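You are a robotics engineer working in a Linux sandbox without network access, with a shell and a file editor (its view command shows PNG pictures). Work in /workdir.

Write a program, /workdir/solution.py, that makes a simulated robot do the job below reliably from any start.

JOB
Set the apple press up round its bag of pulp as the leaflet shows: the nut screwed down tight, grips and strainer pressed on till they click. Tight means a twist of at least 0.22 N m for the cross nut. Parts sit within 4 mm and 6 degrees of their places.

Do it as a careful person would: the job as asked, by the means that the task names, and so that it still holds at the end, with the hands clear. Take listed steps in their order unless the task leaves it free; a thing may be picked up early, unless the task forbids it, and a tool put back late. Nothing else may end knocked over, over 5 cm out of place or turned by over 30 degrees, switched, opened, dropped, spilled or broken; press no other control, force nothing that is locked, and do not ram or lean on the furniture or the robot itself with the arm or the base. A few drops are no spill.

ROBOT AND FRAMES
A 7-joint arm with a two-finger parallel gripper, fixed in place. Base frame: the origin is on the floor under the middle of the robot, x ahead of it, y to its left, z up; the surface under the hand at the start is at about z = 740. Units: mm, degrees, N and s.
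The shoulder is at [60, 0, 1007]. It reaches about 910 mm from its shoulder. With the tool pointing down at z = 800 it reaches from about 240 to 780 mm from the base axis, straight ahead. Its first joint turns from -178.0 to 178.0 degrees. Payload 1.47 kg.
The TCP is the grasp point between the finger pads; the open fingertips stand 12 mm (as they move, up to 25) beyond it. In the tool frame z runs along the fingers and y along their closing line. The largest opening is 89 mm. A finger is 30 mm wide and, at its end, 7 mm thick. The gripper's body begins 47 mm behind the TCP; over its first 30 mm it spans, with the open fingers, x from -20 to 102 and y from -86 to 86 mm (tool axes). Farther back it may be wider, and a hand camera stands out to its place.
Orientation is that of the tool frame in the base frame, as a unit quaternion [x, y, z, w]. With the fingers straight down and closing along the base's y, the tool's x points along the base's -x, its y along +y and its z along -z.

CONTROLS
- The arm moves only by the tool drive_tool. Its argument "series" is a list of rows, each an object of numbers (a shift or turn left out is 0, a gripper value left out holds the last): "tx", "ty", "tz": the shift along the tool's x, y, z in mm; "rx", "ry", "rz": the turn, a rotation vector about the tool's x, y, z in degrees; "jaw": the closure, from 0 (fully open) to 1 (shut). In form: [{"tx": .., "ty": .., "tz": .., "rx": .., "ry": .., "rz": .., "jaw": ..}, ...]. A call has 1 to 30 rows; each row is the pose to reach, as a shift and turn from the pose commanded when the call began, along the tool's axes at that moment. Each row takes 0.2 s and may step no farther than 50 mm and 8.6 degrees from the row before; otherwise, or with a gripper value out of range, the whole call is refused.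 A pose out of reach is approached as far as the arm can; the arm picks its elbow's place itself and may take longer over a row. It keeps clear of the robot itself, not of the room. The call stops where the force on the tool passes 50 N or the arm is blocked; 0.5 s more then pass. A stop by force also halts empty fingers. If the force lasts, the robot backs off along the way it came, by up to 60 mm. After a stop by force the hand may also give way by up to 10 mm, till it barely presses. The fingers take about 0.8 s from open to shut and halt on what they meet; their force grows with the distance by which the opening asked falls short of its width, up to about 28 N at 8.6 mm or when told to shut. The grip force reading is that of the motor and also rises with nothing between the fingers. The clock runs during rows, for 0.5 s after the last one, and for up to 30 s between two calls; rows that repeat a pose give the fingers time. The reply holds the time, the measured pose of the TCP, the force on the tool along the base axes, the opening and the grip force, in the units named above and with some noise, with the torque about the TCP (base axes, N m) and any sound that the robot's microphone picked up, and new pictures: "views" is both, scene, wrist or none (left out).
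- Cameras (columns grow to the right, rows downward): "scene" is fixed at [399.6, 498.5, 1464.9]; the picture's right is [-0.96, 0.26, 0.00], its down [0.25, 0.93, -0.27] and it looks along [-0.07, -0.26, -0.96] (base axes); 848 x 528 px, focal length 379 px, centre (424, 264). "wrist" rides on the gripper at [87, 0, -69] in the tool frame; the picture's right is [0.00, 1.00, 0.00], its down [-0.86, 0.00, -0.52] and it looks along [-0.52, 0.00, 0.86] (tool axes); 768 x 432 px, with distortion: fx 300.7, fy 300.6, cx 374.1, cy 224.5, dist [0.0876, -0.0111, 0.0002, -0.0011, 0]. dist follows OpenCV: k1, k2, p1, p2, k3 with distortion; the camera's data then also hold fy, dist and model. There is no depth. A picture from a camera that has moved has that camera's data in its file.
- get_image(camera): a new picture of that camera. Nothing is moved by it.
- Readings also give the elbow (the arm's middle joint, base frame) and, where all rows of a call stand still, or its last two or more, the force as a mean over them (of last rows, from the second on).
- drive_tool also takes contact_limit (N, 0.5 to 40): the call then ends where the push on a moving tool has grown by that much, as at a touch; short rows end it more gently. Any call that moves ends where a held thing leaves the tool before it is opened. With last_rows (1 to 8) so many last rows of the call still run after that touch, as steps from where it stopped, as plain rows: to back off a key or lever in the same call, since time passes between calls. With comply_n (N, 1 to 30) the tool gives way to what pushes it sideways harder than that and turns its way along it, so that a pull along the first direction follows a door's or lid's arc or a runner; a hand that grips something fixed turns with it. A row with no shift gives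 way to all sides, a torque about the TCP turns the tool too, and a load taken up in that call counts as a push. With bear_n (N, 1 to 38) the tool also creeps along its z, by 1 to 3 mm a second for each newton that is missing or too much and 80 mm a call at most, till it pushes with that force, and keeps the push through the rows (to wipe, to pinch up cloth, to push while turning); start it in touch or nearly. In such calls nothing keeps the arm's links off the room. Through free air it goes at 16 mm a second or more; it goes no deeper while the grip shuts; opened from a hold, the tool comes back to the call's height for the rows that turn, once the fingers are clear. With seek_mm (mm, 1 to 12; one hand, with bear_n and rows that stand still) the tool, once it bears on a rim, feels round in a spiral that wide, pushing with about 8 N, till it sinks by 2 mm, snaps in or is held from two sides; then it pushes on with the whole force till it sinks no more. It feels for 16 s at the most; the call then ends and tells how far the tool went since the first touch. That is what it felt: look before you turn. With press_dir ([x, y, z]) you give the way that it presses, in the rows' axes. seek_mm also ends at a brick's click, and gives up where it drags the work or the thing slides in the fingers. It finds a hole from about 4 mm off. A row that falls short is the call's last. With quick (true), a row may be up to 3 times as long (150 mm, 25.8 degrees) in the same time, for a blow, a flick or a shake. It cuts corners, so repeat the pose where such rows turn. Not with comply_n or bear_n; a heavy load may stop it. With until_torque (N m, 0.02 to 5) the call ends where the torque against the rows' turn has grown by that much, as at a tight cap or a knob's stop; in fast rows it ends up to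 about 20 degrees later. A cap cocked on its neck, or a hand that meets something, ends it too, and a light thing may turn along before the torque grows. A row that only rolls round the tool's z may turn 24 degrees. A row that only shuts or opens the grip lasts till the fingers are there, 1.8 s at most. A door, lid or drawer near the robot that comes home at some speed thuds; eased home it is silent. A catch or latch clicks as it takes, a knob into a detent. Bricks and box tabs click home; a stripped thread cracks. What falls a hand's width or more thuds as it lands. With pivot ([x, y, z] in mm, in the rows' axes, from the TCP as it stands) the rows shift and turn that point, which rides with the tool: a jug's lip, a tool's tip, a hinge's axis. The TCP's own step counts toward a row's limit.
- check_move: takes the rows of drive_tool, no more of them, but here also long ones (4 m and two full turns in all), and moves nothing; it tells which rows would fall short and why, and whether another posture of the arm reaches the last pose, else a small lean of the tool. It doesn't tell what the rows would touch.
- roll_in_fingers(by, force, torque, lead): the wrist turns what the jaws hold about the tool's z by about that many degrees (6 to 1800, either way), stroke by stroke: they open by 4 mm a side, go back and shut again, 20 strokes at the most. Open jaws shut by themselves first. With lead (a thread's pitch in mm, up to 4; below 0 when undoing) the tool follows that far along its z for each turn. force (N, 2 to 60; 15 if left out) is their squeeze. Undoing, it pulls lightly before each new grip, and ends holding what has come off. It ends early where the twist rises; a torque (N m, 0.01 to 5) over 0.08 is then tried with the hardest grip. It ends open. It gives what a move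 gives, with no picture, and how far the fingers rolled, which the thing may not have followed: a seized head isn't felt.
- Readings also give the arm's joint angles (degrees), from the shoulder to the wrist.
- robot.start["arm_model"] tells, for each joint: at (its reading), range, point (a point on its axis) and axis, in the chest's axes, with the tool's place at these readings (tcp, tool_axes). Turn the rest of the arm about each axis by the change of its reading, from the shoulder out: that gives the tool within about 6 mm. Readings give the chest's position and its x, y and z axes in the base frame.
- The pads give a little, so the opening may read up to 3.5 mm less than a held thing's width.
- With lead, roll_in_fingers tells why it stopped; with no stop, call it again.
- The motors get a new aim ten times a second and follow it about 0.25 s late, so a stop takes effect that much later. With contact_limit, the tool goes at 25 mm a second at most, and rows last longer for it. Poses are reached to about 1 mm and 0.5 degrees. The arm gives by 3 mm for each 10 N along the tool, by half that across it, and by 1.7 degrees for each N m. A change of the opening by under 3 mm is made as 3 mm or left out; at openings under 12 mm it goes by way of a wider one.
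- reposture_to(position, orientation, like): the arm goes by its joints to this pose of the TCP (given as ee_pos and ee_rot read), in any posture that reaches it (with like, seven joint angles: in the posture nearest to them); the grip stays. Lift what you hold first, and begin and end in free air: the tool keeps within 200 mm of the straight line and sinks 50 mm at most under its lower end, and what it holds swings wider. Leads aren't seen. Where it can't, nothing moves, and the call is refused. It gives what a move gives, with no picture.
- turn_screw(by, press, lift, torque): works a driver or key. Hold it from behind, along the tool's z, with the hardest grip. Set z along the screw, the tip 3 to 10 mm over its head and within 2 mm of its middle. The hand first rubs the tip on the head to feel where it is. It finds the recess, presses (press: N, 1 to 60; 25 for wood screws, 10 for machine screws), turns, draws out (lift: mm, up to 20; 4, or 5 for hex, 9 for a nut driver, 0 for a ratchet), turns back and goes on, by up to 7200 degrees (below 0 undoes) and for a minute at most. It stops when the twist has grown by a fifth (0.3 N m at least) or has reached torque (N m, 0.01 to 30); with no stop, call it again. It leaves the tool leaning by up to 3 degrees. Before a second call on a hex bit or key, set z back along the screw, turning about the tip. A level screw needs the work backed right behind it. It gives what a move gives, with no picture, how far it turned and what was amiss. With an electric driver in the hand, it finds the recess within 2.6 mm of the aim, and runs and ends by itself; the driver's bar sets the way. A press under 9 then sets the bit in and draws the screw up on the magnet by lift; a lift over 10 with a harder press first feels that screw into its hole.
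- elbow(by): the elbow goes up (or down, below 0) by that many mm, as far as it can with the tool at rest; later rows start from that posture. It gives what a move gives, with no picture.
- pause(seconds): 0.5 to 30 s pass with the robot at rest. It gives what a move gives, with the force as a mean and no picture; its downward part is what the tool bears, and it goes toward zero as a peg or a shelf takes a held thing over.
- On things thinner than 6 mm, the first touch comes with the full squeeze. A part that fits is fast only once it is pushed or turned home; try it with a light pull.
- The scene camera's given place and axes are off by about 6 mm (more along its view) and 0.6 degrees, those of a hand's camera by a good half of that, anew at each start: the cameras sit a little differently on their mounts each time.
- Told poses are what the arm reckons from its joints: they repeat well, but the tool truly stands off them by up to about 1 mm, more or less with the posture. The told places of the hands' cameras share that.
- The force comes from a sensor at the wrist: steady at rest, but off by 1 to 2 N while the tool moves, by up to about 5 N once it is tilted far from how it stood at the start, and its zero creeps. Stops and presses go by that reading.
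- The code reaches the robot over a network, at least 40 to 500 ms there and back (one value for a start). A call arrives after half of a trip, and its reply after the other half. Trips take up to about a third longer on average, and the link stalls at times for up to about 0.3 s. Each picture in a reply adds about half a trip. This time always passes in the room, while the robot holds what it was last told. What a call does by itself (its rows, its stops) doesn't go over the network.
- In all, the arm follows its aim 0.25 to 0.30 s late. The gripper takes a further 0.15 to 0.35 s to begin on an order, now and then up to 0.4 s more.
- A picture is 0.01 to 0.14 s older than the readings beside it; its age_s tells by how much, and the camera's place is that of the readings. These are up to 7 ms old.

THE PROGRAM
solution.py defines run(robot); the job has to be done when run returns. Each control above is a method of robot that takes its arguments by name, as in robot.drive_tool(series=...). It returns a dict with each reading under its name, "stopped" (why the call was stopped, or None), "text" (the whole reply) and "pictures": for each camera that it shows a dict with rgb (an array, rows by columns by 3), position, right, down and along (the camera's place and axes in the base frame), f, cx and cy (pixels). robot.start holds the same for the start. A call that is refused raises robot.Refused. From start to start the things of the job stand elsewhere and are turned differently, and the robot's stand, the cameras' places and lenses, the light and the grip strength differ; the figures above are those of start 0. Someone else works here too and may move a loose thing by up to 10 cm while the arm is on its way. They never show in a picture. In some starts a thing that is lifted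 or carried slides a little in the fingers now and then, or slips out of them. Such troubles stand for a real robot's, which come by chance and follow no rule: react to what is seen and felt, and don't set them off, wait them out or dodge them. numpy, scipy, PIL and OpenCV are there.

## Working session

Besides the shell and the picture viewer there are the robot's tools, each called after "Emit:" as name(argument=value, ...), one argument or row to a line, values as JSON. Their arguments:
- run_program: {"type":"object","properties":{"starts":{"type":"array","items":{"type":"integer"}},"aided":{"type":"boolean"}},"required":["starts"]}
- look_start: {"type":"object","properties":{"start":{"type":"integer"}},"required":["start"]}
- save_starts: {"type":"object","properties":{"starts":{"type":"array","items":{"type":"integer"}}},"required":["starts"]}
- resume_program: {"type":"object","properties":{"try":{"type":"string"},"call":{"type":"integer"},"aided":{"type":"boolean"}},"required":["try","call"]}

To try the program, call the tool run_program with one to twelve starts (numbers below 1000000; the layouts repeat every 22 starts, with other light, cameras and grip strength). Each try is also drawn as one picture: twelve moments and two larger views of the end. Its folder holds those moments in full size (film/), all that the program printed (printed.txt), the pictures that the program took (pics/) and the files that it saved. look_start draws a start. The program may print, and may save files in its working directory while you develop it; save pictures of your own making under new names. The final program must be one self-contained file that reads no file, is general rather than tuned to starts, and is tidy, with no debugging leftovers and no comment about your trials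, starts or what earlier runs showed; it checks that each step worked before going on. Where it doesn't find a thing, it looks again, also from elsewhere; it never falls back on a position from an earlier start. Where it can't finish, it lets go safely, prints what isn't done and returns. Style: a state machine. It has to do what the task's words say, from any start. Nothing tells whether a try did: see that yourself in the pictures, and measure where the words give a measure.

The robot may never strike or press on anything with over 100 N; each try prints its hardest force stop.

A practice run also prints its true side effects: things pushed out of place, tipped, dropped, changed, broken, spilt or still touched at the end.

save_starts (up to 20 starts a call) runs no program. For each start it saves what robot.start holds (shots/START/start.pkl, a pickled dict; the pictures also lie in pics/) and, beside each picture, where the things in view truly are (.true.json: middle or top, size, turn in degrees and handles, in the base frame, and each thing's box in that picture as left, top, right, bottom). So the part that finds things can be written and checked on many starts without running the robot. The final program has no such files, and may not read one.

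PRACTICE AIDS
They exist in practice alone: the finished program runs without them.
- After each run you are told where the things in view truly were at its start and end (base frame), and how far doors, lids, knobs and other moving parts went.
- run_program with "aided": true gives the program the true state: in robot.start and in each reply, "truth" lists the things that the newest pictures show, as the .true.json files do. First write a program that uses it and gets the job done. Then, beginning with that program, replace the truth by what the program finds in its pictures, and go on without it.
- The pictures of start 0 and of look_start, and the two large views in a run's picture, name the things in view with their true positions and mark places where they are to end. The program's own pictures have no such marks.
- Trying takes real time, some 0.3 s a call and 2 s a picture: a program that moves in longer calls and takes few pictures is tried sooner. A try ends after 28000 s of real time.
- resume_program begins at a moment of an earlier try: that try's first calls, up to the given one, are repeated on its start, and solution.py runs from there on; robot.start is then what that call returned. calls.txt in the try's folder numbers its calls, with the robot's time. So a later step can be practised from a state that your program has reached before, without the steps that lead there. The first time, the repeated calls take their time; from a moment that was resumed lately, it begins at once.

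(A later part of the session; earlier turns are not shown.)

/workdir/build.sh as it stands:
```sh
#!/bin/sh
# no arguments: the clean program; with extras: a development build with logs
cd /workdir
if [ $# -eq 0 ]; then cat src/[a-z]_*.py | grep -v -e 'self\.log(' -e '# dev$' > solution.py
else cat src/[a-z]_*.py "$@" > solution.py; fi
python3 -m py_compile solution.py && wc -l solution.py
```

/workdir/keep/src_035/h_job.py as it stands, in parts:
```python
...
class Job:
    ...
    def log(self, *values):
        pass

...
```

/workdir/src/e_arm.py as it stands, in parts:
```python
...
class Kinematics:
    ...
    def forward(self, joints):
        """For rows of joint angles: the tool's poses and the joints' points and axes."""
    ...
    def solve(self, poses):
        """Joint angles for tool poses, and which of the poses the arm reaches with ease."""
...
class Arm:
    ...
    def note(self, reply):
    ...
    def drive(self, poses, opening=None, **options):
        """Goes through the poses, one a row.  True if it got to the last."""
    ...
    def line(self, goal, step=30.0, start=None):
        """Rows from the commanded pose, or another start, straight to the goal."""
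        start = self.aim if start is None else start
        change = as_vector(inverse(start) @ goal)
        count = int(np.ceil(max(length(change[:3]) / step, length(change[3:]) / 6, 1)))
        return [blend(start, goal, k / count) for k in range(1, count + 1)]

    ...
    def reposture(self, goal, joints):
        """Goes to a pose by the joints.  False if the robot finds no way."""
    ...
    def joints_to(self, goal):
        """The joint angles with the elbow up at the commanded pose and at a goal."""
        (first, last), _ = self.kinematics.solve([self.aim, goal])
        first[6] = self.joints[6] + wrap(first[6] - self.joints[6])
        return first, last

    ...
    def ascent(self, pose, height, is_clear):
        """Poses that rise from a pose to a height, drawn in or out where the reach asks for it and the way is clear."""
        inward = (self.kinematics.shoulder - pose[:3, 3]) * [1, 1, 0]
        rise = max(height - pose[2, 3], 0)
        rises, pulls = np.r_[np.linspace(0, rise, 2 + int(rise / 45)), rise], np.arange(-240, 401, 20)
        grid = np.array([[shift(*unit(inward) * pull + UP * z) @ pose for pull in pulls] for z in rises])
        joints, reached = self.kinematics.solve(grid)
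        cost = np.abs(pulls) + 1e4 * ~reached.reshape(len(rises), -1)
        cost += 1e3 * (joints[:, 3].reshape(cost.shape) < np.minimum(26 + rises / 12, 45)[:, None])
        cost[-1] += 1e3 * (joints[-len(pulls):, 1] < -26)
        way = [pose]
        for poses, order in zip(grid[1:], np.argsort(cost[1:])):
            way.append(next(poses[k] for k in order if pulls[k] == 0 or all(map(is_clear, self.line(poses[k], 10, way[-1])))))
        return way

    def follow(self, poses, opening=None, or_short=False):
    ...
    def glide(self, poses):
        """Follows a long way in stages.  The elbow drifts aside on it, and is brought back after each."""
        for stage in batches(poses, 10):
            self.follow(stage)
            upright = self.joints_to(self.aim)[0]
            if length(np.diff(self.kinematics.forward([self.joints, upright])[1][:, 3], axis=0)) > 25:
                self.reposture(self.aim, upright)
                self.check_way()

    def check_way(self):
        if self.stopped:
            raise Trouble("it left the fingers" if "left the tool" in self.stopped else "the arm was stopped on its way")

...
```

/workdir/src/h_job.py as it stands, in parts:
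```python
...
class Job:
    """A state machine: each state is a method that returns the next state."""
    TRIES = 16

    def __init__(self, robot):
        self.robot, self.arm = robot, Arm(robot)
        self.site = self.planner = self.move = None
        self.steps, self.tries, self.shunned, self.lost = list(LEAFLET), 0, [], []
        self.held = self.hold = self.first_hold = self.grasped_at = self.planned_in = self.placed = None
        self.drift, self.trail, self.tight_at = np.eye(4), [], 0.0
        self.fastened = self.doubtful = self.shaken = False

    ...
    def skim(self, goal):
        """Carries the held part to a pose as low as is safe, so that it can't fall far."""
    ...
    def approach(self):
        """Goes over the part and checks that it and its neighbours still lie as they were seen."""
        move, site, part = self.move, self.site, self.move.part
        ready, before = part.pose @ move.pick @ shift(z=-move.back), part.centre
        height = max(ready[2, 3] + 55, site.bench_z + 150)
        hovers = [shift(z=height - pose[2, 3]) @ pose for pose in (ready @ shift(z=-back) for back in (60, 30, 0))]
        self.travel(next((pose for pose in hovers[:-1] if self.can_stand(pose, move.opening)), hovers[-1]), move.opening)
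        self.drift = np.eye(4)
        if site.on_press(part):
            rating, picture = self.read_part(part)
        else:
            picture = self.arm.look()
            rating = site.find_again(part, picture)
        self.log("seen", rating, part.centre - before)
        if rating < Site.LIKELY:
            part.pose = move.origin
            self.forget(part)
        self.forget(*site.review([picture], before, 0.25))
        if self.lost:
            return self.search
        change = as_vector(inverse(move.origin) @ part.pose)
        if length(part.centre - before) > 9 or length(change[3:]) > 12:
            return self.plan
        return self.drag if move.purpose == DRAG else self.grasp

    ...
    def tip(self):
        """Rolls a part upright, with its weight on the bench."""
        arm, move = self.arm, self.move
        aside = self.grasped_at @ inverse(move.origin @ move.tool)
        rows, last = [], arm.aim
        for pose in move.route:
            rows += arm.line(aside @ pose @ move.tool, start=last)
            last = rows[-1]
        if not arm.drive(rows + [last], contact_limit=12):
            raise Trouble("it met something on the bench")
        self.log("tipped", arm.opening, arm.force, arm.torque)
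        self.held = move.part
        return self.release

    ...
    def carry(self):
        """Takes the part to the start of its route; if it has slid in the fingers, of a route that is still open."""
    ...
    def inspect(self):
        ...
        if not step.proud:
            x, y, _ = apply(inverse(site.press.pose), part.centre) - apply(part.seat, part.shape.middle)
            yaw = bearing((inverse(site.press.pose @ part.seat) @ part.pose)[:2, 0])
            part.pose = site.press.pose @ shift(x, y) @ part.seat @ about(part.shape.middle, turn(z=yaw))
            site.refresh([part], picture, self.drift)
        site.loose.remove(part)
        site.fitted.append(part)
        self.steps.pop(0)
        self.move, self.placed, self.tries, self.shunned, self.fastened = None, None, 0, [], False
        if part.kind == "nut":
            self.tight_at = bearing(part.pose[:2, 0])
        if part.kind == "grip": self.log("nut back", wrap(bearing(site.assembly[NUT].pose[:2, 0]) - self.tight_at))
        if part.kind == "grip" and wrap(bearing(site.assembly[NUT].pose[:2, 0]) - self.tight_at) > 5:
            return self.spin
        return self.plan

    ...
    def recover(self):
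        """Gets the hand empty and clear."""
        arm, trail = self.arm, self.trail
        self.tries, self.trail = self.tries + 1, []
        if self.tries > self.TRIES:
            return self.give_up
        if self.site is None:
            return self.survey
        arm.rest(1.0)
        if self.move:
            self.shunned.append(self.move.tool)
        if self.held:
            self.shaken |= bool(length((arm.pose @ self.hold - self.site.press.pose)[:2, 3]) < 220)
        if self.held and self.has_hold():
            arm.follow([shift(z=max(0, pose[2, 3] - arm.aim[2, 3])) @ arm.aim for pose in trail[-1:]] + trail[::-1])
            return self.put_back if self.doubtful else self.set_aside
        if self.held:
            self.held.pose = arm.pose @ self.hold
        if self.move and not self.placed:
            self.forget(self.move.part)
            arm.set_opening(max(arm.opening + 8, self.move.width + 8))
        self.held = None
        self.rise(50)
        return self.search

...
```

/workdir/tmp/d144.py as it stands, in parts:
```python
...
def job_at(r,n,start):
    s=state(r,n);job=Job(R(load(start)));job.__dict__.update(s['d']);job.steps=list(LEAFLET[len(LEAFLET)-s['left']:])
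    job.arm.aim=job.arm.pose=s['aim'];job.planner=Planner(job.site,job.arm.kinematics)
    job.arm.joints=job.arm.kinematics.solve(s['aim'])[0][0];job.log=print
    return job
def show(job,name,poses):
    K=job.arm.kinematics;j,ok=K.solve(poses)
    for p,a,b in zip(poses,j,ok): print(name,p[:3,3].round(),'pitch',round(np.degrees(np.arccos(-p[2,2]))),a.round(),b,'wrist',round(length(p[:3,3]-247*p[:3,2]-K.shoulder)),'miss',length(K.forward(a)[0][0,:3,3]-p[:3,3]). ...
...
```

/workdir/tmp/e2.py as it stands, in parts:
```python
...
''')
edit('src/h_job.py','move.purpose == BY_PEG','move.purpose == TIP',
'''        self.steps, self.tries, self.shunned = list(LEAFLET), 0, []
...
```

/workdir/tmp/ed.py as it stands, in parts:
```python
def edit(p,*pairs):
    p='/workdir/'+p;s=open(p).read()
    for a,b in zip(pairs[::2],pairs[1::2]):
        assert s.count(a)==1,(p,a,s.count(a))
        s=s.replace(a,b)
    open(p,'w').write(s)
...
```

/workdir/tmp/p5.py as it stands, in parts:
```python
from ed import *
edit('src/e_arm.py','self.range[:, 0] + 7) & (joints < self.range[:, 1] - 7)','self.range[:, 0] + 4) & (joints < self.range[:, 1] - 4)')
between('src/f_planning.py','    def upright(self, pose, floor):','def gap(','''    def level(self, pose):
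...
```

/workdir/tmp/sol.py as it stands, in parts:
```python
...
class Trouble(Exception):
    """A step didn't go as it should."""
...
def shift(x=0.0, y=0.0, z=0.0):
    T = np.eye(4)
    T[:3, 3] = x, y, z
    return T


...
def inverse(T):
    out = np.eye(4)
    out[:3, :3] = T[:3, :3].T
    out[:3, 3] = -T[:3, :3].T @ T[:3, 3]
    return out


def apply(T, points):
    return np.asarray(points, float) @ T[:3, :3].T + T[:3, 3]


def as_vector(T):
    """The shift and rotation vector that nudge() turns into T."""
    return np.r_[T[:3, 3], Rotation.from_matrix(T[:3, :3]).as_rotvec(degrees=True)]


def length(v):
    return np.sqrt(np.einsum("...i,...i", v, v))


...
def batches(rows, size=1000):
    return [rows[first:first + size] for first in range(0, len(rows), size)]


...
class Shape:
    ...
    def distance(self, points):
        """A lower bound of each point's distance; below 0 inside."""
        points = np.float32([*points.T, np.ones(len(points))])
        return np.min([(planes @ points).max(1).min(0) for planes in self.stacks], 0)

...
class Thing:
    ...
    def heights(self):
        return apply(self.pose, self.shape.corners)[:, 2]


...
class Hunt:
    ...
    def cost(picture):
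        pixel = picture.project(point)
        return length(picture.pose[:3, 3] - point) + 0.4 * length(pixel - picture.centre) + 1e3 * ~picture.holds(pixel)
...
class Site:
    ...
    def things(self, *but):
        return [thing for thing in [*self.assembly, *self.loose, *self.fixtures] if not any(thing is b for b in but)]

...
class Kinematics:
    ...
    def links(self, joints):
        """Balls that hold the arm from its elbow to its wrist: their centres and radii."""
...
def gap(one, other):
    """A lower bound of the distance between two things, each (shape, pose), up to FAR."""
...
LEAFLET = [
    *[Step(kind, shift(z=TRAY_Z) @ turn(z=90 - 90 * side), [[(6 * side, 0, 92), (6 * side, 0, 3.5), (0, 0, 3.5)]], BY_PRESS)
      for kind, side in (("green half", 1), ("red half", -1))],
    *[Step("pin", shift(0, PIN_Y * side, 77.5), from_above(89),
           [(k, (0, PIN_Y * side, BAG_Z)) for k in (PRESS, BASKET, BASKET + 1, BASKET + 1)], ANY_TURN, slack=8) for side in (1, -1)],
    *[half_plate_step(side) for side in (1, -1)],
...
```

```bash
cd /workdir; tail -60 runs/047_start144/log.txt | grep -v "^      look\|   press \[\|   frame " | cut -c1-200; grep "TROUBLE" runs/047_start144/log.txt | sort | uniq -c; grep -n "shunned" src/f_planning.py; grep "   plan half" runs/047_start144/log.txt | cut -d' ' -f7,8,9,13-20 | sort | uniq -c | sort -rn | head
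```

```text
put_back #9327 t21811 w24550
   low way False
      drive_tool.out of reach, approached as far as the arm can: row 5 (row 5: the arm is stretched; short by 23.0 mm and 0.0 degrees)
   TROUBLE the arm was stopped on its way
recover #9330 t21817 w24557
put_back #9332 t21820 w24560
   low way False
      drive_tool.out of reach, approached as far as the arm can: row 5 (row 5: the arm is stretched; short by 23.0 mm and 0.0 degrees)
   TROUBLE the arm was stopped on its way
recover #9335 t21825 w24566
put_back #9337 t21828 w24568
   low way False
      drive_tool.out of reach, approached as far as the arm can: row 5 (row 5: the arm is stretched; short by 23.0 mm and 0.0 degrees)
   TROUBLE the arm was stopped on its way
recover #9340 t21833 w24575
put_back #9342 t21836 w24578
   low way False
      drive_tool.out of reach, approached as far as the arm can: row 5 (row 5: the arm is stretched; short by 23.0 mm and 0.0 degrees)
   TROUBLE the arm was stopped on its way
recover #9345 t21842 w24584
put_back #9347 t21844 w24586
   low way False
      drive_tool.out of reach, approached as far as the arm can: row 5 (row 5: the arm is stretched; short by 22.0 mm and 0.0 degrees)
   TROUBLE the arm was stopped on its way
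recover #9350 t21850 w24593
put_back #9352 t21852 w24595
   low way False
      drive_tool.out of reach, approached as far as the arm can: row 5 (row 5: the arm is stretched; short by 23.0 mm and 0.0 degrees)
   TROUBLE the arm was stopped on its way
recover #9355 t21858 w24602
put_back #9357 t21861 w24604
   low way False
      drive_tool.out of reach, approached as far as the arm can: row 5 (row 5: the arm is stretched; short by 23.0 mm and 0.0 degrees)
   TROUBLE the arm was stopped on its way
recover #9360 t21866 w24611
put_back #9362 t21869 w24613
   low way False
      drive_tool.out of reach, approached as far as the arm can: row 5 (row 5: the arm is stretched; short by 23.0 mm and 0.0 degrees)
   TROUBLE the arm was stopped on its way
recover #9365 t21874 w24619
put_back #9367 t21876 w24621
   low way False
      drive_tool.out of reach, approached as far as the arm can: row 5 (row 5: the arm is stretched; short by 23.0 mm and 0.0 degrees)
   TROUBLE the arm was stopped on its way
recover #9370 t21882 w24627
put_back #9372 t21884 w24629
   low way False
      drive_tool.out of reach, approached as far as the arm can: row 5 (row 5: the arm is stretched; short by 23.0 mm and 0.0 degrees)
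   TROUBLE the arm was stopped on its way
recover #9375 t21890 w24636
put_back #9377 t21892 w24638
   low way False
      drive_tool.out of reach, approached as far as the arm can: row 5 (row 5: the arm is stretched; short by 23.0 mm and 0.0 degrees)
   TROUBLE the arm was stopped on its way
recover #9380 t21898 w24645
give_up #9380 t21898 w24645
put_back #9380 t21898 w24645
   low way False
      drive_tool.out of reach, approached as far as the arm can: row 5 (row 5: the arm is stretched; short by 23.0 mm and 0.0 degrees)
   TROUBLE the arm was stopped on its way
      1    TROUBLE it came down on nothing
      2    TROUBLE it has slid too far in the fingers
     10    TROUBLE it left the fingers
    121    TROUBLE the arm was stopped on its way
      1    TROUBLE the fingers met something on the way down
     27 fit it 2.40 [38.0 13.1 24.1] [0.50 -0.87]
     23 fit it 2.38 [38.0 13.1 24.1] [0.50 -0.87]
     18 fit it 2.39 [38.0 13.1 24.1] [0.50 -0.87]
     12 fit it 2.56 [38.0 -14.6 23.2] [-0.34 -0.94]
      5 fit it 2.70 [38.0 -22.6 19.1] [-0.17 -0.98]
      3 fit it 2.73 [38.0 -22.6 19.1] [-0.17 -0.98]
      3 fit it 2.71 [38.0 -22.6 19.1] [-0.17 -0.98]
      3 fit it 2.69 [38.0 -22.6 19.1] [-0.17 -0.98]
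      2 fit it 2.72 [38.0 -22.6 19.1] [-0.17 -0.98]
      2 fit it 2.57 [38.0 -14.6 23.2] [-0.34 -0.94]
```

```bash
cd /workdir && sed -n '/TROUBLE it met something/,+12p' runs/047_start149/log.txt | cut -c1-200; grep -n "   plan green" runs/047_start149/log.txt; sed -n 60,98p runs/047_start144/log.txt | grep -v "^      look\|   press \[\|   frame " | tail -5
```

```text
   TROUBLE it met something on the bench
recover #90 t284 w1300 ODD [  -6.3   68.    32.7   61.3   23.3   76.8 -119.2]
      pause.hardest press of base, trunk or arm so far: 44 N
      drive_tool.hardest press of base, trunk or arm so far: 44 N
      drive_tool.hardest press of base, trunk or arm so far: 44 N
search #93 t290 w1304 ODD [  -7.6   63.1   34.    62.6   24.1   79.2 -116.6]
      drive_tool.hardest press of base, trunk or arm so far: 44 N
      reposture_to.hardest press of base, trunk or arm so far: 44 N
      drive_tool.hardest press of base, trunk or arm so far: 44 N
      drive_tool.hardest press of base, trunk or arm so far: 44 N
      look 97
      drive_tool.hardest press of base, trunk or arm so far: 44 N
      reposture_to.hardest press of base, trunk or arm so far: 44 N
   TROUBLE it met something on the bench
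recover #120 t383 w1550 ODD [ -17.3   58.    39.9   86.3   25.    53.5 -115.3]
      pause.hardest press of base, trunk or arm so far: 44 N
      drive_tool.hardest press of base, trunk or arm so far: 44 N
      drive_tool.hardest press of base, trunk or arm so far: 44 N
search #123 t388 w1555 ODD [ -18.9   52.5   41.6   87.4   25.7   56.6 -112.3]
      drive_tool.hardest press of base, trunk or arm so far: 44 N
      reposture_to.hardest press of base, trunk or arm so far: 44 N
      drive_tool.hardest press of base, trunk or arm so far: 44 N
      drive_tool.hardest press of base, trunk or arm so far: 44 N
      look 127
      drive_tool.hardest press of base, trunk or arm so far: 44 N
      reposture_to.hardest press of base, trunk or arm so far: 44 N
14:   plan green half fit it 1.26 [688.8 380.5 791.8] [77.5 -0.7 93.1] [0.17 -0.98]
44:   plan green half tip it upright 2.94 [608.5 456.9 786.6] [22.2 78.2 24.0] [0.87 -0.50]
81:   plan green half tip it upright 3.98 [636.9 436.6 785.6] [22.2 78.2 24.0] [0.87 -0.50]
128:   plan green half fit it 2.02 [673.7 332.9 792.2] [77.5 -0.7 93.1] [0.17 -0.98]
   hold 0.60 0.03 [-1.0 0.0 12.1 -1.1 -1.1 -0.2]
lower #116 t263 w634
   lowered 0 -4.58 False [0.00 0.00]
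   TROUBLE it came down on nothing
recover #117 t270 w640
```

```bash
cd /workdir && cat > tmp/e1.py <<'EOF'
from ed import *
edit('src/e_arm.py',
'''        for poses, order in zip(grid[1:], np.argsort(cost[1:])):
            way.append(next(poses[k] for k in order if pulls[k] == 0 or all(map(is_clear, self.line(poses[k], 10, way[-1])))))
        return way
''',
'''        for poses, costs in zip(grid[1:], cost[1:]):
            above = [shift(z=z) @ way[-1] for z in np.linspace(0, (poses[0] - way[-1])[2, 3], 10)]
            highest = above[self.kinematics.solve(above)[1].cumprod().sum() - 1]
            legs = ([start, poses[k]] for start in (way[-1], highest) for k in np.argsort(costs)[:np.sum(costs < 1e4)]
                    if pulls[k] == 0 or all(map(is_clear, self.line(poses[k], 10, start))))
            way += next(legs, above[-1:])
        return way
''')
edit('src/h_job.py',
'''        height = max(ready[2, 3] + 55, site.bench_z + 150)
''',
'''        heights = np.linspace(max(ready[2, 3] + 55, site.bench_z + 150), ready[2, 3] + 55, 6)
        height = heights[self.arm.kinematics.solve([shift(z=z - ready[2, 3]) @ ready for z in heights])[1].argmax()]
''',
'''    TRIES = 16
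''','''    TRIES, SETBACKS = 16, 24
''',
'''        self.steps, self.tries, self.shunned, self.lost = list(LEAFLET), 0, [], []
''','''        self.steps, self.shunned, self.lost = list(LEAFLET), [], []
        self.tries = self.setbacks = self.furthest = 0
''',
'''        self.move, self.placed, self.tries, self.shunned, self.fastened = None, None, 0, [], False
''','''        self.move, self.placed, self.tries, self.fastened = None, None, self.tries - 1, False
        if len(site.fitted) > self.furthest:
            self.furthest, self.tries, self.shunned = len(site.fitted), 0, []
''',
'''        self.tries, self.trail = self.tries + 1, []
        if self.tries > self.TRIES:
''','''        self.tries, self.setbacks, self.trail = self.tries + 1, self.setbacks + 1, []
        if self.tries > self.TRIES or self.setbacks > self.SETBACKS:
''')
EOF
cd tmp && cat ed.py | head -12; cd .. ; PYTHONPATH=tmp python3 tmp/e1.py; grep -n "shunned" src/*.py | grep -v h_job; cd tmp; cat > d144b.py <<'EOF'
from d144 import *
job=job_at('047_start144',260,144);job.arm.opening=22
job.arm.travel=lambda rise,descent,opening=None:(show(job,'desc',descent))
job.check_hold=lambda:0
job.carry()
job=job_at('047_start144','9375r',144);job.arm.opening=22
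show(job,'now',[job.arm.aim,job.grasped_at])
job.arm.travel=lambda rise,descent,opening=None:(show(job,'rise',rise),show(job,'desc',descent))
job.skim(shift(z=50)@job.grasped_at)
for p in (job.arm.aim,shift(z=50)@job.grasped_at):
    print([(getattr(o,'kind','fix'),round(min(gap((sh,p@T),o) for sh,T in job.carried))) for o in job.site.things(job.held)+job.site.bounds if min(gap((sh,p@T),o) for sh,T in job.carried)<25])
EOF
OMP_NUM_THREADS=1 python3 d144b.py; cd ..; sed -n 44,66p runs/047_start149/log.txt | cut -c1-180
```

```text
def edit(p,*pairs):
    p='/workdir/'+p;s=open(p).read()
    for a,b in zip(pairs[::2],pairs[1::2]):
        assert s.count(a)==1,(p,a,s.count(a))
        s=s.replace(a,b)
    open(p,'w').write(s)
def between(p,a,b,new):
    p='/workdir/'+p;s=open(p).read();i=s.index(a);j=s.index(b,i+1) if b else len(s)
    open(p,'w').write(s[:i]+new+s[j:])
low way False
desc [ 475.  435. 1130.] pitch 30 [ 59.  37.   0.  43. -30. 106.  96.] True wrist 702 miss 0.0
desc [ 475.  435. 1130.] pitch 30 [ 59.  37.   0.  43. -30. 106.  96.] True wrist 702 miss 0.0
desc [ 475.  435. 1130.] pitch 30 [ 59.  37.   0.  43. -30. 106.  96.] True wrist 702 miss 0.0
desc [ 489.  450. 1090.] pitch 30 [ 58.  40.   0.  45. -30. 101.  98.] True wrist 702 miss 0.0
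desc [ 489.  450. 1090.] pitch 30 [ 58.  40.   0.  45. -30. 101.  98.] True wrist 702 miss 0.0
desc [ 502.  464. 1077.] pitch 30 [ 58.  50.   0.  30. -30. 105.  96.] True wrist 714 miss 0.1
desc [ 502.  464. 1050.] pitch 30 [ 58.  44.   0.  45. -30.  98. 100.] True wrist 704 miss 0.0
desc [ 502.  464. 1011.] pitch 30 [ 57.  41.   0.  56. -29.  90. 103.] True wrist 691 miss 0.0
desc [ 502.  464. 1011.] pitch 30 [ 57.  41.   0.  56. -29.  90. 103.] True wrist 691 miss 0.0
desc [502. 464. 971.] pitch 30 [ 57.  40.   0.  63. -29.  85. 106.] True wrist 679 miss 0.0
desc [502. 464. 971.] pitch 30 [ 57.  40.   0.  63. -29.  85. 106.] True wrist 679 miss 0.0
now [ 655.  276. 1031.] pitch 10 [ 21.  53.   0.  27.  10. 103.  76.] True wrist 717 miss 0.1
now [692. 293. 783.] pitch 10 [22. 63.  0. 50. 10. 70. 71.] True wrist 707 miss 0.0
low way False
rise [ 655.  276. 1031.] pitch 10 [ 21.  53.   0.  27.  10. 103.  76.] True wrist 717 miss 0.1
rise [ 655.  276. 1031.] pitch 10 [ 21.  53.   0.  27.  10. 103.  76.] True wrist 717 miss 0.1
rise [ 637.  267. 1063.] pitch 10 [ 21.  45.   0.  36.  10. 102.  76.] True wrist 711 miss 0.0
rise [ 637.  267. 1063.] pitch 10 [ 21.  45.   0.  36.  10. 102.  76.] True wrist 711 miss 0.0
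rise [ 618.  259. 1094.] pitch 10 [ 21.  40.   0.  38.  10. 104.  76.] True wrist 708 miss 0.0
rise [ 618.  259. 1094.] pitch 10 [ 21.  40.   0.  38.  10. 104.  76.] True wrist 708 miss 0.0
rise [ 600.  251. 1126.] pitch 10 [ 20.  37.   0.  37.  10. 108.  76.] True wrist 706 miss 0.0
rise [ 600.  251. 1126.] pitch 10 [ 20.  37.   0.  37.  10. 108.  76.] True wrist 706 miss 0.0
rise [ 600.  251. 1126.] pitch 10 [ 20.  37.   0.  37.  10. 108.  76.] True wrist 706 miss 0.0
desc [ 583.  242. 1126.] pitch 10 [ 20.  28.   0.  52.  10. 102.  75.] True wrist 690 miss 0.0
desc [ 583.  242. 1126.] pitch 10 [ 20.  28.   0.  52.  10. 102.  75.] True wrist 690 miss 0.0
desc [ 583.  242. 1126.] pitch 10 [ 20.  28.   0.  52.  10. 102.  75.] True wrist 690 miss 0.0
desc [ 601.  251. 1084.] pitch 10 [21. 30.  0. 56. 10. 96. 75.] True wrist 686 miss 0.0
desc [ 601.  251. 1084.] pitch 10 [21. 30.  0. 56. 10. 96. 75.] True wrist 686 miss 0.0
desc [ 637.  268. 1042.] pitch 10 [21. 41.  0. 46. 10. 96. 75.] True wrist 704 miss 0.0
desc [ 637.  268. 1042.] pitch 10 [21. 41.  0. 46. 10. 96. 75.] True wrist 704 miss 0.0
desc [ 655.  276. 1001.] pitch 10 [21. 46.  0. 45. 10. 92. 74.] True wrist 707 miss 0.0
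desc [ 655.  276. 1001.] pitch 10 [21. 46.  0. 45. 10. 92. 74.] True wrist 707 miss 0.0
desc [673. 285. 977.] pitch 10 [21. 57.  0. 30. 10. 96. 75.] True wrist 719 miss 0.0
desc [673. 285. 959.] pitch 10 [21. 53.  0. 40. 10. 90. 74.] True wrist 713 miss 0.0
desc [673. 285. 917.] pitch 10 [21. 51.  0. 50. 10. 82. 73.] True wrist 703 miss 0.0
desc [673. 285. 917.] pitch 10 [21. 51.  0. 50. 10. 82. 73.] True wrist 703 miss 0.0
desc [692. 293. 875.] pitch 10 [22. 60.  0. 41. 10. 82. 73.] True wrist 715 miss 0.0
desc [692. 293. 875.] pitch 10 [22. 60.  0. 41. 10. 82. 73.] True wrist 715 miss 0.0
desc [692. 293. 833.] pitch 10 [22. 60.  0. 47. 10. 76. 72.] True wrist 710 miss 0.0
desc [692. 293. 833.] pitch 10 [22. 60.  0. 47. 10. 76. 72.] True wrist 710 miss 0.0
[('press', 16), ('spindle', 16), ('green half', 16), ('red half', 16), ('pin', 16), ('pin', 16), ('rack', 16), ('block', 16), ('block', 16), ('block', 16), ('block', 16), ('block', 16), ('block', 16), ('thrust plate', 16), ('dish', 16), ('nut', 16), ('strainer', 16), ('grip', 16), ('grip', 16), ('half plate', 16), ('fix', 16), ('fix', 16), ('fix', 16), ('fix', 16), ('fix', 16), ('fix', 16)]
[('press', 10), ('spindle', 16), ('green half', 16), ('red half', 16), ('pin', 16), ('pin', 16), ('rack', 16), ('block', 16), ('block', 16), ('block', 16), ('block', 16), ('block', 16), ('block', 16), ('thrust plate', 16), ('dish', 16), ('nut', 16), ('strainer', 16), ('grip', 16), ('grip', 16), ('half plate', 16), ('fix', 16), ('fix', 16), ('fix', 16), ('fix', 16), ('fix', 16), ('fix', 16)]
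   plan green half tip it upright 2.94 [608.5 456.9 786.6] [22.2 78.2 24.0] [0.87 -0.50]
approach #78 t220 w1247
      look 83
   seen 0.62 [0.39 -0.44 -0.10]
grasp #83 t263 w1283
   grasp 10.00 10.80 [-1.2 0.5 -0.6 -0.3 -0.1 0.0] [1.2 -0.4 3.0]
tip #89 t277 w1292
      drive_tool.hardest press of base, trunk or arm so far: 44 N
   TROUBLE it met something on the bench
recover #90 t284 w1300 ODD [  -6.3   68.    32.7   61.3   23.3   76.8 -119.2]
      pause.hardest press of base, trunk or arm so far: 44 N
      drive_tool.hardest press of base, trunk or arm so far: 44 N
      drive_tool.hardest press of base, trunk or arm so far: 44 N
search #93 t290 w1304 ODD [  -7.6   63.1   34.    62.6   24.1   79.2 -116.6]
      drive_tool.hardest press of base, trunk or arm so far: 44 N
      reposture_to.hardest press of base, trunk or arm so far: 44 N
      drive_tool.hardest press of base, trunk or arm so far: 44 N
      drive_tool.hardest press of base, trunk or arm so far: 44 N
      look 97
      drive_tool.hardest press of base, trunk or arm so far: 44 N
      reposture_to.hardest press of base, trunk or arm so far: 44 N
      drive_tool.hardest press of base, trunk or arm so far: 44 N
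      drive_tool.hardest press of base, trunk or arm so far: 44 N
```

```bash
cd /workdir && for d in runs/03[0-9]_* runs/04[17]_*; do [ -f $d/log.txt ] && grep "hardest press" $d/log.txt | tail -1 | sed "s|^|$d|"; done; grep -n "shun" src/f_planning.py; grep -n "def tipping\|def tips\|TIP" src/f_planning.py; cd tmp; cat > d149.py <<'EOF'
from d144 import *
for n,J in (('90r',[-6.3,68.,32.7,61.3,23.3,76.8,-119.2]),('120r',[-17.3,58.,39.9,86.3,25.,53.5,-115.3])):
    job=job_at('047_start149',n,149);K=job.arm.kinematics;mv=job.move;site=job.site
    show(job,'route',[p@mv.tool for p in mv.route][::2]+[job.arm.aim])
    for name,j in (('real',np.array(J)),('ideal',K.solve(job.arm.aim)[0][0])):
        c,r=K.links(j);print(name,'bench',(c[:,2]-r-site.bench_z).round())
        for k,(sh,T) in enumerate(site.things(mv.part)+site.bounds):
            g=(sh.distance(apply(inverse(T),c))-r)
            if g.min()<16: print('  ',k,getattr((site.things(mv.part)+site.bounds)[k],'kind','fix'),g.round())
EOF
ls ../shots/149 >/dev/null 2>&1 || echo noshots
```

```text
runs/047_start149      drive_tool.hardest press of base, trunk or arm so far: 44 N
212:    def choose(self, parts, purpose, routes, shun, tilt=0.0):
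226:        for tool in shun:
331:    def next_move(self, parts, routes, shun):
333:        move, rests = self.gaining_move(parts, routes, shun), RESTS[parts[0].kind]
336:                move = move or self.shifting(part, [rest], shun, lambda: self.gaining_move([part], routes, ()), tilt)
339:                move = self.toppling(part, rest, shun)
340:        return move or first_of(map(self.dragging, parts)) or self.clearing(parts[0], shun)
342:    def clearing(self, part, shun):
345:        return first_of(self.choose([part], SHIFT, self.to_free_spots(part, [pose]), shun) for pose in poses)
347:    def gaining_move(self, parts, routes, shun):
350:        move = None if kind in HALVES and parts[0].pose[2, 2] < 0.8 else self.choose(parts, FIT, routes, shun)
353:                move = self.tipping(part, shun) or self.shifting(part, [upright], shun, lambda: True)
355:                move = self.toppling(part, upright, shun)
358:    def toppling(self, part, rest, shun):
363:        return first_of(self.choose([part], TOPPLE, self.to_free_spots(part, leaning(angle)), shun) for angle in (20, 35, 50, 60))
370:    def shifting(self, part, poses, shun, useful, tilt=0.0):
374:            move = self.choose([part], SHIFT, routes, shun, tilt)
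384:    def tipping(self, part, shun):
396:        return self.choose([part], TIP, [route], shun)
37:FIT, SHIFT, TIP, TOPPLE, DRAG = "fit it", "shift it on the bench", "tip it upright", "let it topple", "drag it"
66:        return {TIP: self.widths < 12, FIT: along_axis}.get(purpose, self.widths > 12)
222:        if purpose != TIP:
384:    def tipping(self, part, shun):
396:        return self.choose([part], TIP, [route], shun)
noshots
```

Emit:
save_starts(
  starts=[149],
)

```text
shots/149: start.pkl, pics/000_scene.true.json, pics/000_wrist.true.json
```

```bash
cd /workdir/tmp && OMP_NUM_THREADS=1 python3 d149.py; cd ..; sed -n '/def next_move/,/def to_free_spots/p' src/f_planning.py | head -120; sed -n 194,235p src/f_planning.py
```

```text
route [562. 389. 838.] pitch 20 [ 44.  42.   0.  78. -22.  64. -67.] True wrist 648 miss 0.0
route [581. 359. 839.] pitch 1 [ 35.  38.   0.  84.  -0.  56. -87.] True wrist 634 miss 0.0
route [598. 331. 828.] pitch 20 [  25.   41.    0.   83.   23.   60. -109.] True wrist 637 miss 0.0
route [612. 308. 806.] pitch 40 [  17.   51.    0.   73.   41.   72. -124.] True wrist 657 miss 0.0
route [622. 293. 776.] pitch 60 [   9.   68.    0.   56.   54.   89. -130.] True wrist 690 miss 0.0
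route [624. 300. 792.] pitch 57 [  11.   64.    0.   59.   52.   87. -129.] True wrist 685 miss 0.0
real bench [252. 157. 188. 219. 247. 270. 290. 132. 127.]
   1 spindle [ 50. 139.  95.  51.   4. -12.   8. 226. 185.]
ideal bench [265. 166. 200. 233. 263. 288. 311. 132. 132.]
route [577. 374. 827.] pitch 21 [ 42.  40.   0.  85. -26.  56. -55.] True wrist 631 miss 0.0
route [590. 345. 829.] pitch 7 [ 33.  35.   0.  94.  -2.  44. -77.] True wrist 606 miss 0.0
route [603. 318. 820.] pitch 21 [  25.   36.    0.   95.   28.   45. -104.] True wrist 598 miss 0.0
route [614. 295. 802.] pitch 40 [  16.   43.    0.   89.   50.   58. -124.] True wrist 610 miss 0.0
route [622. 280. 775.] pitch 60 [   8.   56.    0.   79.   62.   75. -133.] True wrist 638 miss 0.0
route [621. 285. 790.] pitch 53 [  11.   50.    0.   83.   59.   69. -131.] True wrist 626 miss 0.0
real bench [304. 161. 199. 235. 269. 298. 325. 140. 132.]
   1 spindle [106.  82.  43.   3. -13.  16.  55. 170. 139.]
ideal bench [331. 175. 217. 258. 296. 328. 360. 141. 139.]
    def next_move(self, parts, routes, shun):
        """A move that gains something; else one that lays a part where there is such a move; else one that changes anything."""
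        move, rests = self.gaining_move(parts, routes, shun), RESTS[parts[0].kind]
        for tilt, part in itertools.product((0, 16, 22, 28), parts):
            for rest in [resting(part.shape, -part.pose[2, :3]), *rests[:2] * (tilt == 0)]:
                move = move or self.shifting(part, [rest], shun, lambda: self.gaining_move([part], routes, ()), tilt)
        for rest, part in itertools.product(rests[:2], parts):
            if move is None and np.abs(rest[2, :3] - part.pose[2, :3]).max() > 0.3:
                move = self.toppling(part, rest, shun)
        return move or first_of(map(self.dragging, parts)) or self.clearing(parts[0], shun)

    def clearing(self, part, shun):
        """A move that lays a part on a free spot of the bench, in any way; None if there is no grasp."""
        poses = [*RESTS[part.kind], grounded(part.shape, -part.pose[2, :3])]
        return first_of(self.choose([part], SHIFT, self.to_free_spots(part, [pose]), shun) for pose in poses)

    def gaining_move(self, parts, routes, shun):
        """The move that fits one of the parts, else one that stands a part upright, else None."""
        kind, upright = parts[0].kind, RESTS[parts[0].kind][0]
        move = None if kind in HALVES and parts[0].pose[2, 2] < 0.8 else self.choose(parts, FIT, routes, shun)
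        for part in parts:
            if move is None and part.pose[2, 2] < 0.8 < upright[2, 2]:
                move = self.tipping(part, shun) or self.shifting(part, [upright], shun, lambda: True)
            if move is None and part.pose[2, 2] < -0.5 and upright[2, 2] > 0.8:
                move = self.toppling(part, upright, shun)
        return move

    def toppling(self, part, rest, shun):
        """A move that sets a part down leaning as little as can be from a resting pose, into which it surely falls."""
        def leaning(angle):
            downs = [[-(turn(*turn(z=way)[:3, 0] * lean) @ rest)[2, :3] for lean in (angle, angle + 10)] for way in range(0, 360, 90)]
            return [grounded(part.shape, down) for down, further in downs if resting(part.shape, further)[2, :3] @ rest[2, :3] > 0.9]
        return first_of(self.choose([part], TOPPLE, self.to_free_spots(part, leaning(angle)), shun) for angle in (20, 35, 50, 60))

    def to_free_spots(self, part, poses):
                    least = min(least, (shape.distance(apply(inverse(pose), balls)) - radii).min())
                if least < TIGHTEST:
                    return least
        return least

    def crowding(self, tools, opening, joints, but=()):
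        """A cost that grows as the clearance shrinks."""
        clear = self.clearance(tools, opening, joints, but)
        if clear < TIGHTEST or len(tools) > 1 and not self.kinematics.can_follow(tools):
            return np.inf
        return 5 / clear - 5 / FAR

    def tilted(self, part, angle):
        """The part's pose with its far side raised by an angle, as fingers that reach out so will leave it."""
        outward = unit((part.centre - self.kinematics.shoulder) * [1, 1, 0])
        pose = about(part.centre, turn(*angle * np.cross(outward, UP))) @ part.pose
        return standing_at(part.heights.min(), part.shape, pose)

    def choose(self, parts, purpose, routes, shun, tilt=0.0):
        """The best move of one of the parts along one of the routes, or None.  Shunned grasps cost more."""
        if not routes:
            return None
        grasps, floor = self.grasps_of(parts[0].kind), self.site.bench_z
        origins, goals = [self.tilted(part, tilt) for part in parts], [route[-1] for route in routes]
        pickable = [grasps.suit(purpose) & grasps.above(origin, floor) for origin in origins]
        placeable = np.array([grasps.above(goal, floor) for goal in goals])
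        pick_joints, pick_costs = self.posture_table(origins, grasps, pickable & placeable.any(0))
        place_joints, place_costs = self.posture_table(goals, grasps, placeable & np.isfinite(pick_costs).any(0))
        if purpose != TIP:
            pick_costs += [grasps.twists(origin) for origin in origins]
            place_costs += [grasps.twists(goal) for goal in goals]
        costs = pick_costs[:, None] + place_costs[None] + grasps.costs
        for tool in shun:
            costs += 0.8 * (np.einsum("nij,ij->n", grasps.tools[:, :3, :3], tool[:3, :3]) > 2.9)
        known, sound, best, lowest = {}, {}, None, np.inf
        for p, r, k in zip(*np.unravel_index(np.argsort(costs, axis=None), costs.shape)):
            cost, part, tool, width = costs[p, r, k], parts[p], grasps.tools[k], grasps.widths[k]
            if cost >= lowest - 0.1 or len(known) > (400 if best else 2500):
                break
            grasp, opening = origins[p] @ tool, width + 11 + tilt / 3
            if (p, k) not in sound:
                sound[p, k] = grasps.fit(k) and all(gap((finger_shape(width), grasp), other) > 0 for other in self.site.things(part))
```

```bash
cd /workdir && cat > tmp/e2.py <<'EOF'
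from ed import *
edit('src/e_arm.py',
'''    def check_way(self):
''','''    def raise_elbow(self):
        """Brings the elbow back up while the tool stays where it is."""
        now, upright = self.kinematics.forward([self.joints, self.joints_to(self.aim)[0]])[1][:, 3]
        if length(upright - now) > 25:
            self.note(self.robot.elbow(by=float(abs(upright[2] - now[2]) + 5)))

    def check_way(self):
''')
edit('src/h_job.py',
'''        if not arm.drive(rows + [last], contact_limit=12):
            raise Trouble("it met something on the bench")
''','''        for stage in batches(rows + [last], 5):
            if not arm.drive(stage, contact_limit=12) or length(arm.force) > 25:
                raise Trouble("it met something on the bench")
            self.log("stage", arm.joints, arm.force, as_vector(inverse(arm.aim) @ arm.pose))
            arm.raise_elbow()
            self.log("raised", arm.joints, arm.force, as_vector(inverse(arm.aim) @ arm.pose))
''')
EOF
PYTHONPATH=tmp python3 tmp/e2.py; cat > dev/x.py <<'EOF'
RESUME=('/workdir/runs/047_start149/st78.pkl','plan')
_N=[0]
def STOP(job,name):
    _N[0]+=name in('plan','recover')
    return _N[0]>1
EOF
./build.sh dev/dbg.py dev/x.py; ls runs/047_start149/st78.pkl
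```

```text
2707 solution.py
runs/047_start149/st78.pkl
```

Emit:
resume_program(
  try="047_start149",
  call=78,
)

```text
start 149: the program ran to its end; ended at 265 s after 20 calls; force stops 0; side effects: none; picture: runs/050_start149/film.png
truly, at the start (base frame, mm): half plate middle [420.0, -220.0, 758.0], turned -88.0 degrees; half plate middle [549.0, -230.0, 758.0], turned -83.0 degrees; press block middle [259.0, 92.0, 752.0], turned 56.0 degrees; press block middle [304.0, -155.0, 752.0], turned -1.0 degrees; press block middle [299.0, -215.0, 752.0], turned 7.0 degrees; press block middle [352.0, -411.0, 752.0], turned 102.0 degrees; press block middle [247.0, -350.0, 752.0], turned -52.0 degrees; press block middle [245.0, -497.0, 752.0], turned -94.0 degrees; thrust plate middle [513.0, -400.0, 753.0], turned -85.0 degrees; blue juice dish middle [309.0, 227.0, 762.0], turned 9.0 degrees; green basket half middle [689.0, 379.0, 792.0], turned 59.0 degrees; red basket half middle [471.0, 272.0, 792.0], turned 89.0 degrees; basket pin middle [449.0, 433.0, 795.0], turned -90.0 degrees; basket pin middle [504.0, 433.0, 795.0], turned -90.0 degrees; cross nut middle [403.0, 504.0, 755.0], turned 170.0 degrees; outlet strainer middle [395.0, 433.0, 791.0], turned -90.0 degrees
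truly, at the end (base frame, mm): half plate middle [420.0, -220.0, 758.0], turned -88.0 degrees; half plate middle [549.0, -230.0, 758.0], turned -83.0 degrees; press block middle [259.0, 92.0, 752.0], turned 56.0 degrees; press block middle [304.0, -155.0, 752.0], turned -1.0 degrees; press block middle [299.0, -215.0, 752.0], turned 7.0 degrees; press block middle [352.0, -411.0, 752.0], turned 102.0 degrees; press block middle [247.0, -350.0, 752.0], turned -52.0 degrees; press block middle [245.0, -497.0, 752.0], turned -94.0 degrees; thrust plate middle [513.0, -400.0, 753.0], turned -85.0 degrees; blue juice dish middle [309.0, 227.0, 762.0], turned 9.0 degrees; green basket half middle [654.0, 368.0, 792.0], turned 40.0 degrees; red basket half middle [450.0, 292.0, 792.0], turned 130.0 degrees; basket pin middle [449.0, 433.0, 795.0], turned -90.0 degrees; basket pin middle [504.0, 433.0, 795.0], turned -90.0 degrees; cross nut middle [403.0, 504.0, 755.0], turned 170.0 degrees; outlet strainer middle [395.0, 433.0, 791.0], turned -90.0 degrees
```

```bash
cd /workdir; cut -c1-200 runs/048_start149/log.txt
```

```text
cut: runs/048_start149/log.txt: No such file or directory
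```

```bash
cd /workdir && cut -c1-200 runs/050_start149/log.txt
```

```text
plan #78 t0 w119
   plan green half tip it upright 2.94 [608.5 456.9 786.6] [22.2 78.2 24.0] [0.87 -0.50]
approach #78 t0 w120
      look 83
   seen 0.62 [0.35 -0.19 -0.16]
grasp #83 t234 w133
   grasp 10.40 10.80 [-0.42 0.33 -0.16 -0.43 -0.24 0.47] [0.6 -0.6 3.2]
tip #89 t248 w140
   stage [29.5 38.9 10.2 83.7 -14.2 57.9 -76.5] [-1.1 -0.3 3.1] [0.5 0.3 -1.6 -0.4 -0.4 -0.1]
   raised [29.5 38.9 10.2 83.7 -14.2 57.9 -76.5] [-1.1 -0.3 3.1] [0.5 0.3 -1.6 -0.4 -0.4 -0.1]
   stage [9.3 42.4 21.9 84.1 6.5 56.5 -99.5] [-2.4 -1.9 6.5] [1.4 0.9 -3.7 -0.8 -0.0 -0.7]
   raised [16.4 41.0 12.0 83.8 14.6 57.4 -104.3] [-2.3 -1.2 5.7] [1.1 0.9 -3.5 -0.7 0.1 -0.6]
   stage [1.0 55.4 21.1 72.2 28.5 69.7 -120.2] [-1.1 -3.1 6.2] [2.0 1.3 -5.5 -0.8 0.6 -1.1]
   raised [7.5 53.9 10.8 71.8 37.0 72.5 -124.0] [-0.7 -3.1 6.2] [2.1 1.2 -5.2 -0.8 0.6 -1.0]
   stage [1.9 68.3 15.0 57.3 40.5 83.9 -125.6] [0.7 0.4 -1.1] [-0.00 0.58 -0.79 0.30 -0.32 0.03]
   raised [1.9 68.3 15.0 57.3 40.5 83.9 -125.6] [0.7 0.4 -1.1] [-0.00 0.58 -0.79 0.30 -0.32 0.03]
   tipped 10.00 [0.7 0.4 -1.1] [0.27 0.22 0.02]
release #95 t260 w152
plan #98 t265 w156 ODD [  -1.2   62.6   16.2   54.    39.6   91.6 -120.5]
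```

```bash
cd /workdir && cat > tmp/e3.py <<'EOF'
from ed import *
edit('src/e_arm.py',
'''            upright = self.joints_to(self.aim)[0]
            if length(np.diff(self.kinematics.forward([self.joints, upright])[1][:, 3], axis=0)) > 25:
                self.reposture(self.aim, upright)
                self.check_way()
''','''            if self.elbow_drift() > 25:
                self.reposture(self.aim, self.joints_to(self.aim)[0])
                self.check_way()
''',
'''    def raise_elbow(self):
        """Brings the elbow back up while the tool stays where it is."""
        now, upright = self.kinematics.forward([self.joints, self.joints_to(self.aim)[0]])[1][:, 3]
        if length(upright - now) > 25:
            self.note(self.robot.elbow(by=float(abs(upright[2] - now[2]) + 5)))
''','''    def elbow_drift(self):
        """How far the elbow is from where it is planned to be, at its highest."""
        now, upright = self.kinematics.forward([self.joints, self.joints_to(self.aim)[0]])[1][:, 3]
        return length(upright - now)

    def raise_elbow(self):
        """Brings the elbow back up while the tool stays where it is."""
        if self.elbow_drift() > 15:
            self.note(self.robot.elbow(by=50.0))
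''')
edit('src/h_job.py','batches(rows + [last], 5)','batches(rows + [last], 4)')
EOF
PYTHONPATH=tmp python3 tmp/e3.py; ./build.sh dev/dbg.py dev/x.py
```

```text
2710 solution.py
```

Emit:
resume_program(
  try="047_start149",
  call=78,
)

```text
start 149: the program ran to its end; ended at 270 s after 23 calls; force stops 0; side effects: none; picture: runs/051_start149/film.png
truly, at the start (base frame, mm): half plate middle [420.0, -220.0, 758.0], turned -88.0 degrees; half plate middle [549.0, -230.0, 758.0], turned -83.0 degrees; press block middle [259.0, 92.0, 752.0], turned 56.0 degrees; press block middle [304.0, -155.0, 752.0], turned -1.0 degrees; press block middle [299.0, -215.0, 752.0], turned 7.0 degrees; press block middle [352.0, -411.0, 752.0], turned 102.0 degrees; press block middle [247.0, -350.0, 752.0], turned -52.0 degrees; press block middle [245.0, -497.0, 752.0], turned -94.0 degrees; thrust plate middle [513.0, -400.0, 753.0], turned -85.0 degrees; blue juice dish middle [309.0, 227.0, 762.0], turned 9.0 degrees; green basket half middle [689.0, 379.0, 792.0], turned 59.0 degrees; red basket half middle [471.0, 272.0, 792.0], turned 89.0 degrees; basket pin middle [449.0, 433.0, 795.0], turned -90.0 degrees; basket pin middle [504.0, 433.0, 795.0], turned -90.0 degrees; cross nut middle [403.0, 504.0, 755.0], turned 170.0 degrees; outlet strainer middle [395.0, 433.0, 791.0], turned -90.0 degrees
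truly, at the end (base frame, mm): half plate middle [420.0, -220.0, 758.0], turned -88.0 degrees; half plate middle [549.0, -230.0, 758.0], turned -83.0 degrees; press block middle [259.0, 92.0, 752.0], turned 56.0 degrees; press block middle [304.0, -155.0, 752.0], turned -1.0 degrees; press block middle [299.0, -215.0, 752.0], turned 7.0 degrees; press block middle [352.0, -411.0, 752.0], turned 102.0 degrees; press block middle [247.0, -350.0, 752.0], turned -52.0 degrees; press block middle [245.0, -497.0, 752.0], turned -94.0 degrees; thrust plate middle [513.0, -400.0, 753.0], turned -85.0 degrees; blue juice dish middle [309.0, 227.0, 762.0], turned 9.0 degrees; green basket half middle [656.0, 365.0, 792.0], turned 34.0 degrees; red basket half middle [450.0, 292.0, 792.0], turned 130.0 degrees; basket pin middle [449.0, 433.0, 795.0], turned -90.0 degrees; basket pin middle [504.0, 433.0, 795.0], turned -90.0 degrees; cross nut middle [403.0, 504.0, 755.0], turned 170.0 degrees; outlet strainer middle [395.0, 433.0, 791.0], turned -90.0 degrees
```

```bash
cd /workdir; cut -c1-200 $(ls -d runs/*_start149 | tail -1)/log.txt; cat > dev/x.py <<'EOF'
RESUME=('/workdir/runs/047_start144/st260.pkl','carry')
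_N=[0]
def STOP(job,name):
    _N[0]+=name in('plan','recover')
    return _N[0]>1
EOF
./build.sh dev/dbg.py dev/x.py
```

```text
plan #78 t0 w0
   plan green half tip it upright 2.94 [608.5 456.9 786.6] [22.2 78.2 24.0] [0.87 -0.50]
approach #78 t0 w1
      look 83
   seen 0.62 [0.19 -0.28 -0.12]
grasp #83 t234 w16
   grasp 10.00 10.80 [-0.48 0.40 -0.80 0.08 -0.05 0.43] [1.5 0.3 3.6]
tip #88 t247 w24
   stage [33.4 39.4 8.3 82.7 -18.0 59.5 -72.2] [-0.3 0.9 2.6] [0.65 -0.13 -0.64 -0.51 0.05 0.07]
      elbow.out of reach, approached as far as the arm can: row 1
   raised [33.3 39.5 8.3 82.6 -17.9 59.6 -72.4] [-0.9 0.7 3.1] [0.46 -0.01 -0.60 -0.46 0.15 0.07]
   stage [16.9 39.3 17.4 85.7 -1.1 55.0 -90.3] [-1.0 0.7 3.6] [1.5 -0.0 -2.3 -0.6 0.1 -0.0]
      elbow.out of reach, approached as far as the arm can: row 1
   raised [16.7 39.4 17.5 85.6 -0.9 55.1 -90.7] [-1.0 0.4 3.4] [0.8 0.2 -2.4 -0.6 0.4 -0.2]
   stage [2.3 47.1 26.1 81.2 13.3 59.5 -107.0] [-1.6 -0.9 5.2] [2.4 0.7 -3.4 -0.8 0.6 -0.2]
      elbow.out of reach, approached as far as the arm can: row 1
   raised [11.5 45.0 12.8 80.5 24.5 61.9 -113.3] [-1.6 -1.4 6.1] [1.5 0.5 -3.0 -0.7 0.8 -0.4]
   stage [0.8 58.8 19.2 68.8 33.2 73.6 -122.8] [0.7 -2.0 4.4] [1.7 0.8 -4.5 -1.0 0.8 -0.4]
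      elbow.out of reach, approached as far as the arm can: row 1
   raised [0.8 58.7 19.2 68.9 33.2 73.6 -122.8] [0.8 -2.1 4.2] [1.3 0.8 -4.5 -1.0 0.8 -0.3]
   stage [-1.8 68.6 21.7 59.0 35.2 81.4 -124.2] [0.5 0.4 -1.9] [1.2 -0.0 -1.2 -0.2 0.3 -0.1]
      elbow.out of reach, approached as far as the arm can: row 1
   raised [-1.8 68.6 21.7 59.0 35.2 81.4 -124.2] [0.7 0.4 -1.9] [1.2 -0.0 -1.2 -0.2 0.3 -0.1]
   tipped 10.00 [0.7 0.4 -1.9] [0.21 0.20 0.07]
release #98 t263 w43 ODD [  -1.8   68.6   21.7   59.    35.2   81.4 -124.2]
      drive_tool.hardest press of base, trunk or arm so far: 48 N
      STOP drive_tool: stopped in row 5: the arm was blocked (forearm on something outside); the commanded pose is now the measured one
      drive_tool.hardest press of base, trunk or arm so far: 48 N
plan #101 t270 w49 ODD [  -2.1   65.    23.6   50.6   34.2   90.7 -116.4]
2710 solution.py
```

Emit:
resume_program(
  try="047_start144",
  call=260,
)

```text
start 144: the program ran to its end; ended at 679 s after 42 calls; force stops 0; side effects: none; picture: runs/052_start144/film.png
truly, at the start (base frame, mm): half plate middle [650.0, 164.0, 758.0], turned -44.0 degrees; half plate middle [675.0, 315.0, 758.0], turned -53.0 degrees; press block middle [356.0, 283.0, 754.0], turned 129.0 degrees; press block middle [472.0, 121.0, 752.0], turned 46.0 degrees; press block middle [494.0, 211.0, 752.0], turned 48.0 degrees; press block middle [510.0, 96.0, 752.0], turned 40.0 degrees; press block middle [544.0, 52.0, 752.0], turned 39.0 degrees; press block middle [678.0, -74.0, 752.0], turned -98.0 degrees; thrust plate middle [857.0, 98.0, 753.0], turned -111.0 degrees; blue juice dish middle [215.0, 358.0, 762.0], turned -40.0 degrees; green basket half middle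 [424.0, 616.0, 792.0], turned 173.0 degrees; red basket half middle [216.0, 527.0, 792.0], turned 135.0 degrees; basket pin middle [152.0, 694.0, 795.0], turned -45.0 degrees; basket pin middle [191.0, 733.0, 795.0], turned -45.0 degrees; cross nut middle [8.0, 654.0, 755.0], turned -158.0 degrees; outlet strainer middle [115.0, 656.0, 791.0], turned -45.0 degrees
truly, at the end (base frame, mm): half plate middle [512.0, 440.0, 908.0], turned -44.0 degrees; half plate middle [459.0, 385.0, 908.0], turned 136.0 degrees; press block middle [356.0, 283.0, 754.0], turned 129.0 degrees; press block middle [472.0, 121.0, 752.0], turned 46.0 degrees; press block middle [494.0, 211.0, 752.0], turned 48.0 degrees; press block middle [510.0, 96.0, 752.0], turned 40.0 degrees; press block middle [544.0, 52.0, 752.0], turned 39.0 degrees; press block middle [678.0, -74.0, 752.0], turned -98.0 degrees; thrust plate middle [857.0, 98.0, 753.0], turned -111.0 degrees; blue juice dish middle [215.0, 358.0, 762.0], turned -40.0 degrees; green basket half middle [513.0, 440.0, 862.0], turned -45.0 degrees; red basket half middle [459.0, 387.0, 862.0], turned 135.0 degrees; basket pin middle [416.0, 483.0, 868.0], turned -91.0 degrees; cross nut middle [8.0, 654.0, 755.0], turned -158.0 degrees; outlet strainer middle [115.0, 656.0, 791.0], turned -45.0 degrees; yellow grip middle [397.0, 154.0, 752.0], turned -163.0 degrees
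```

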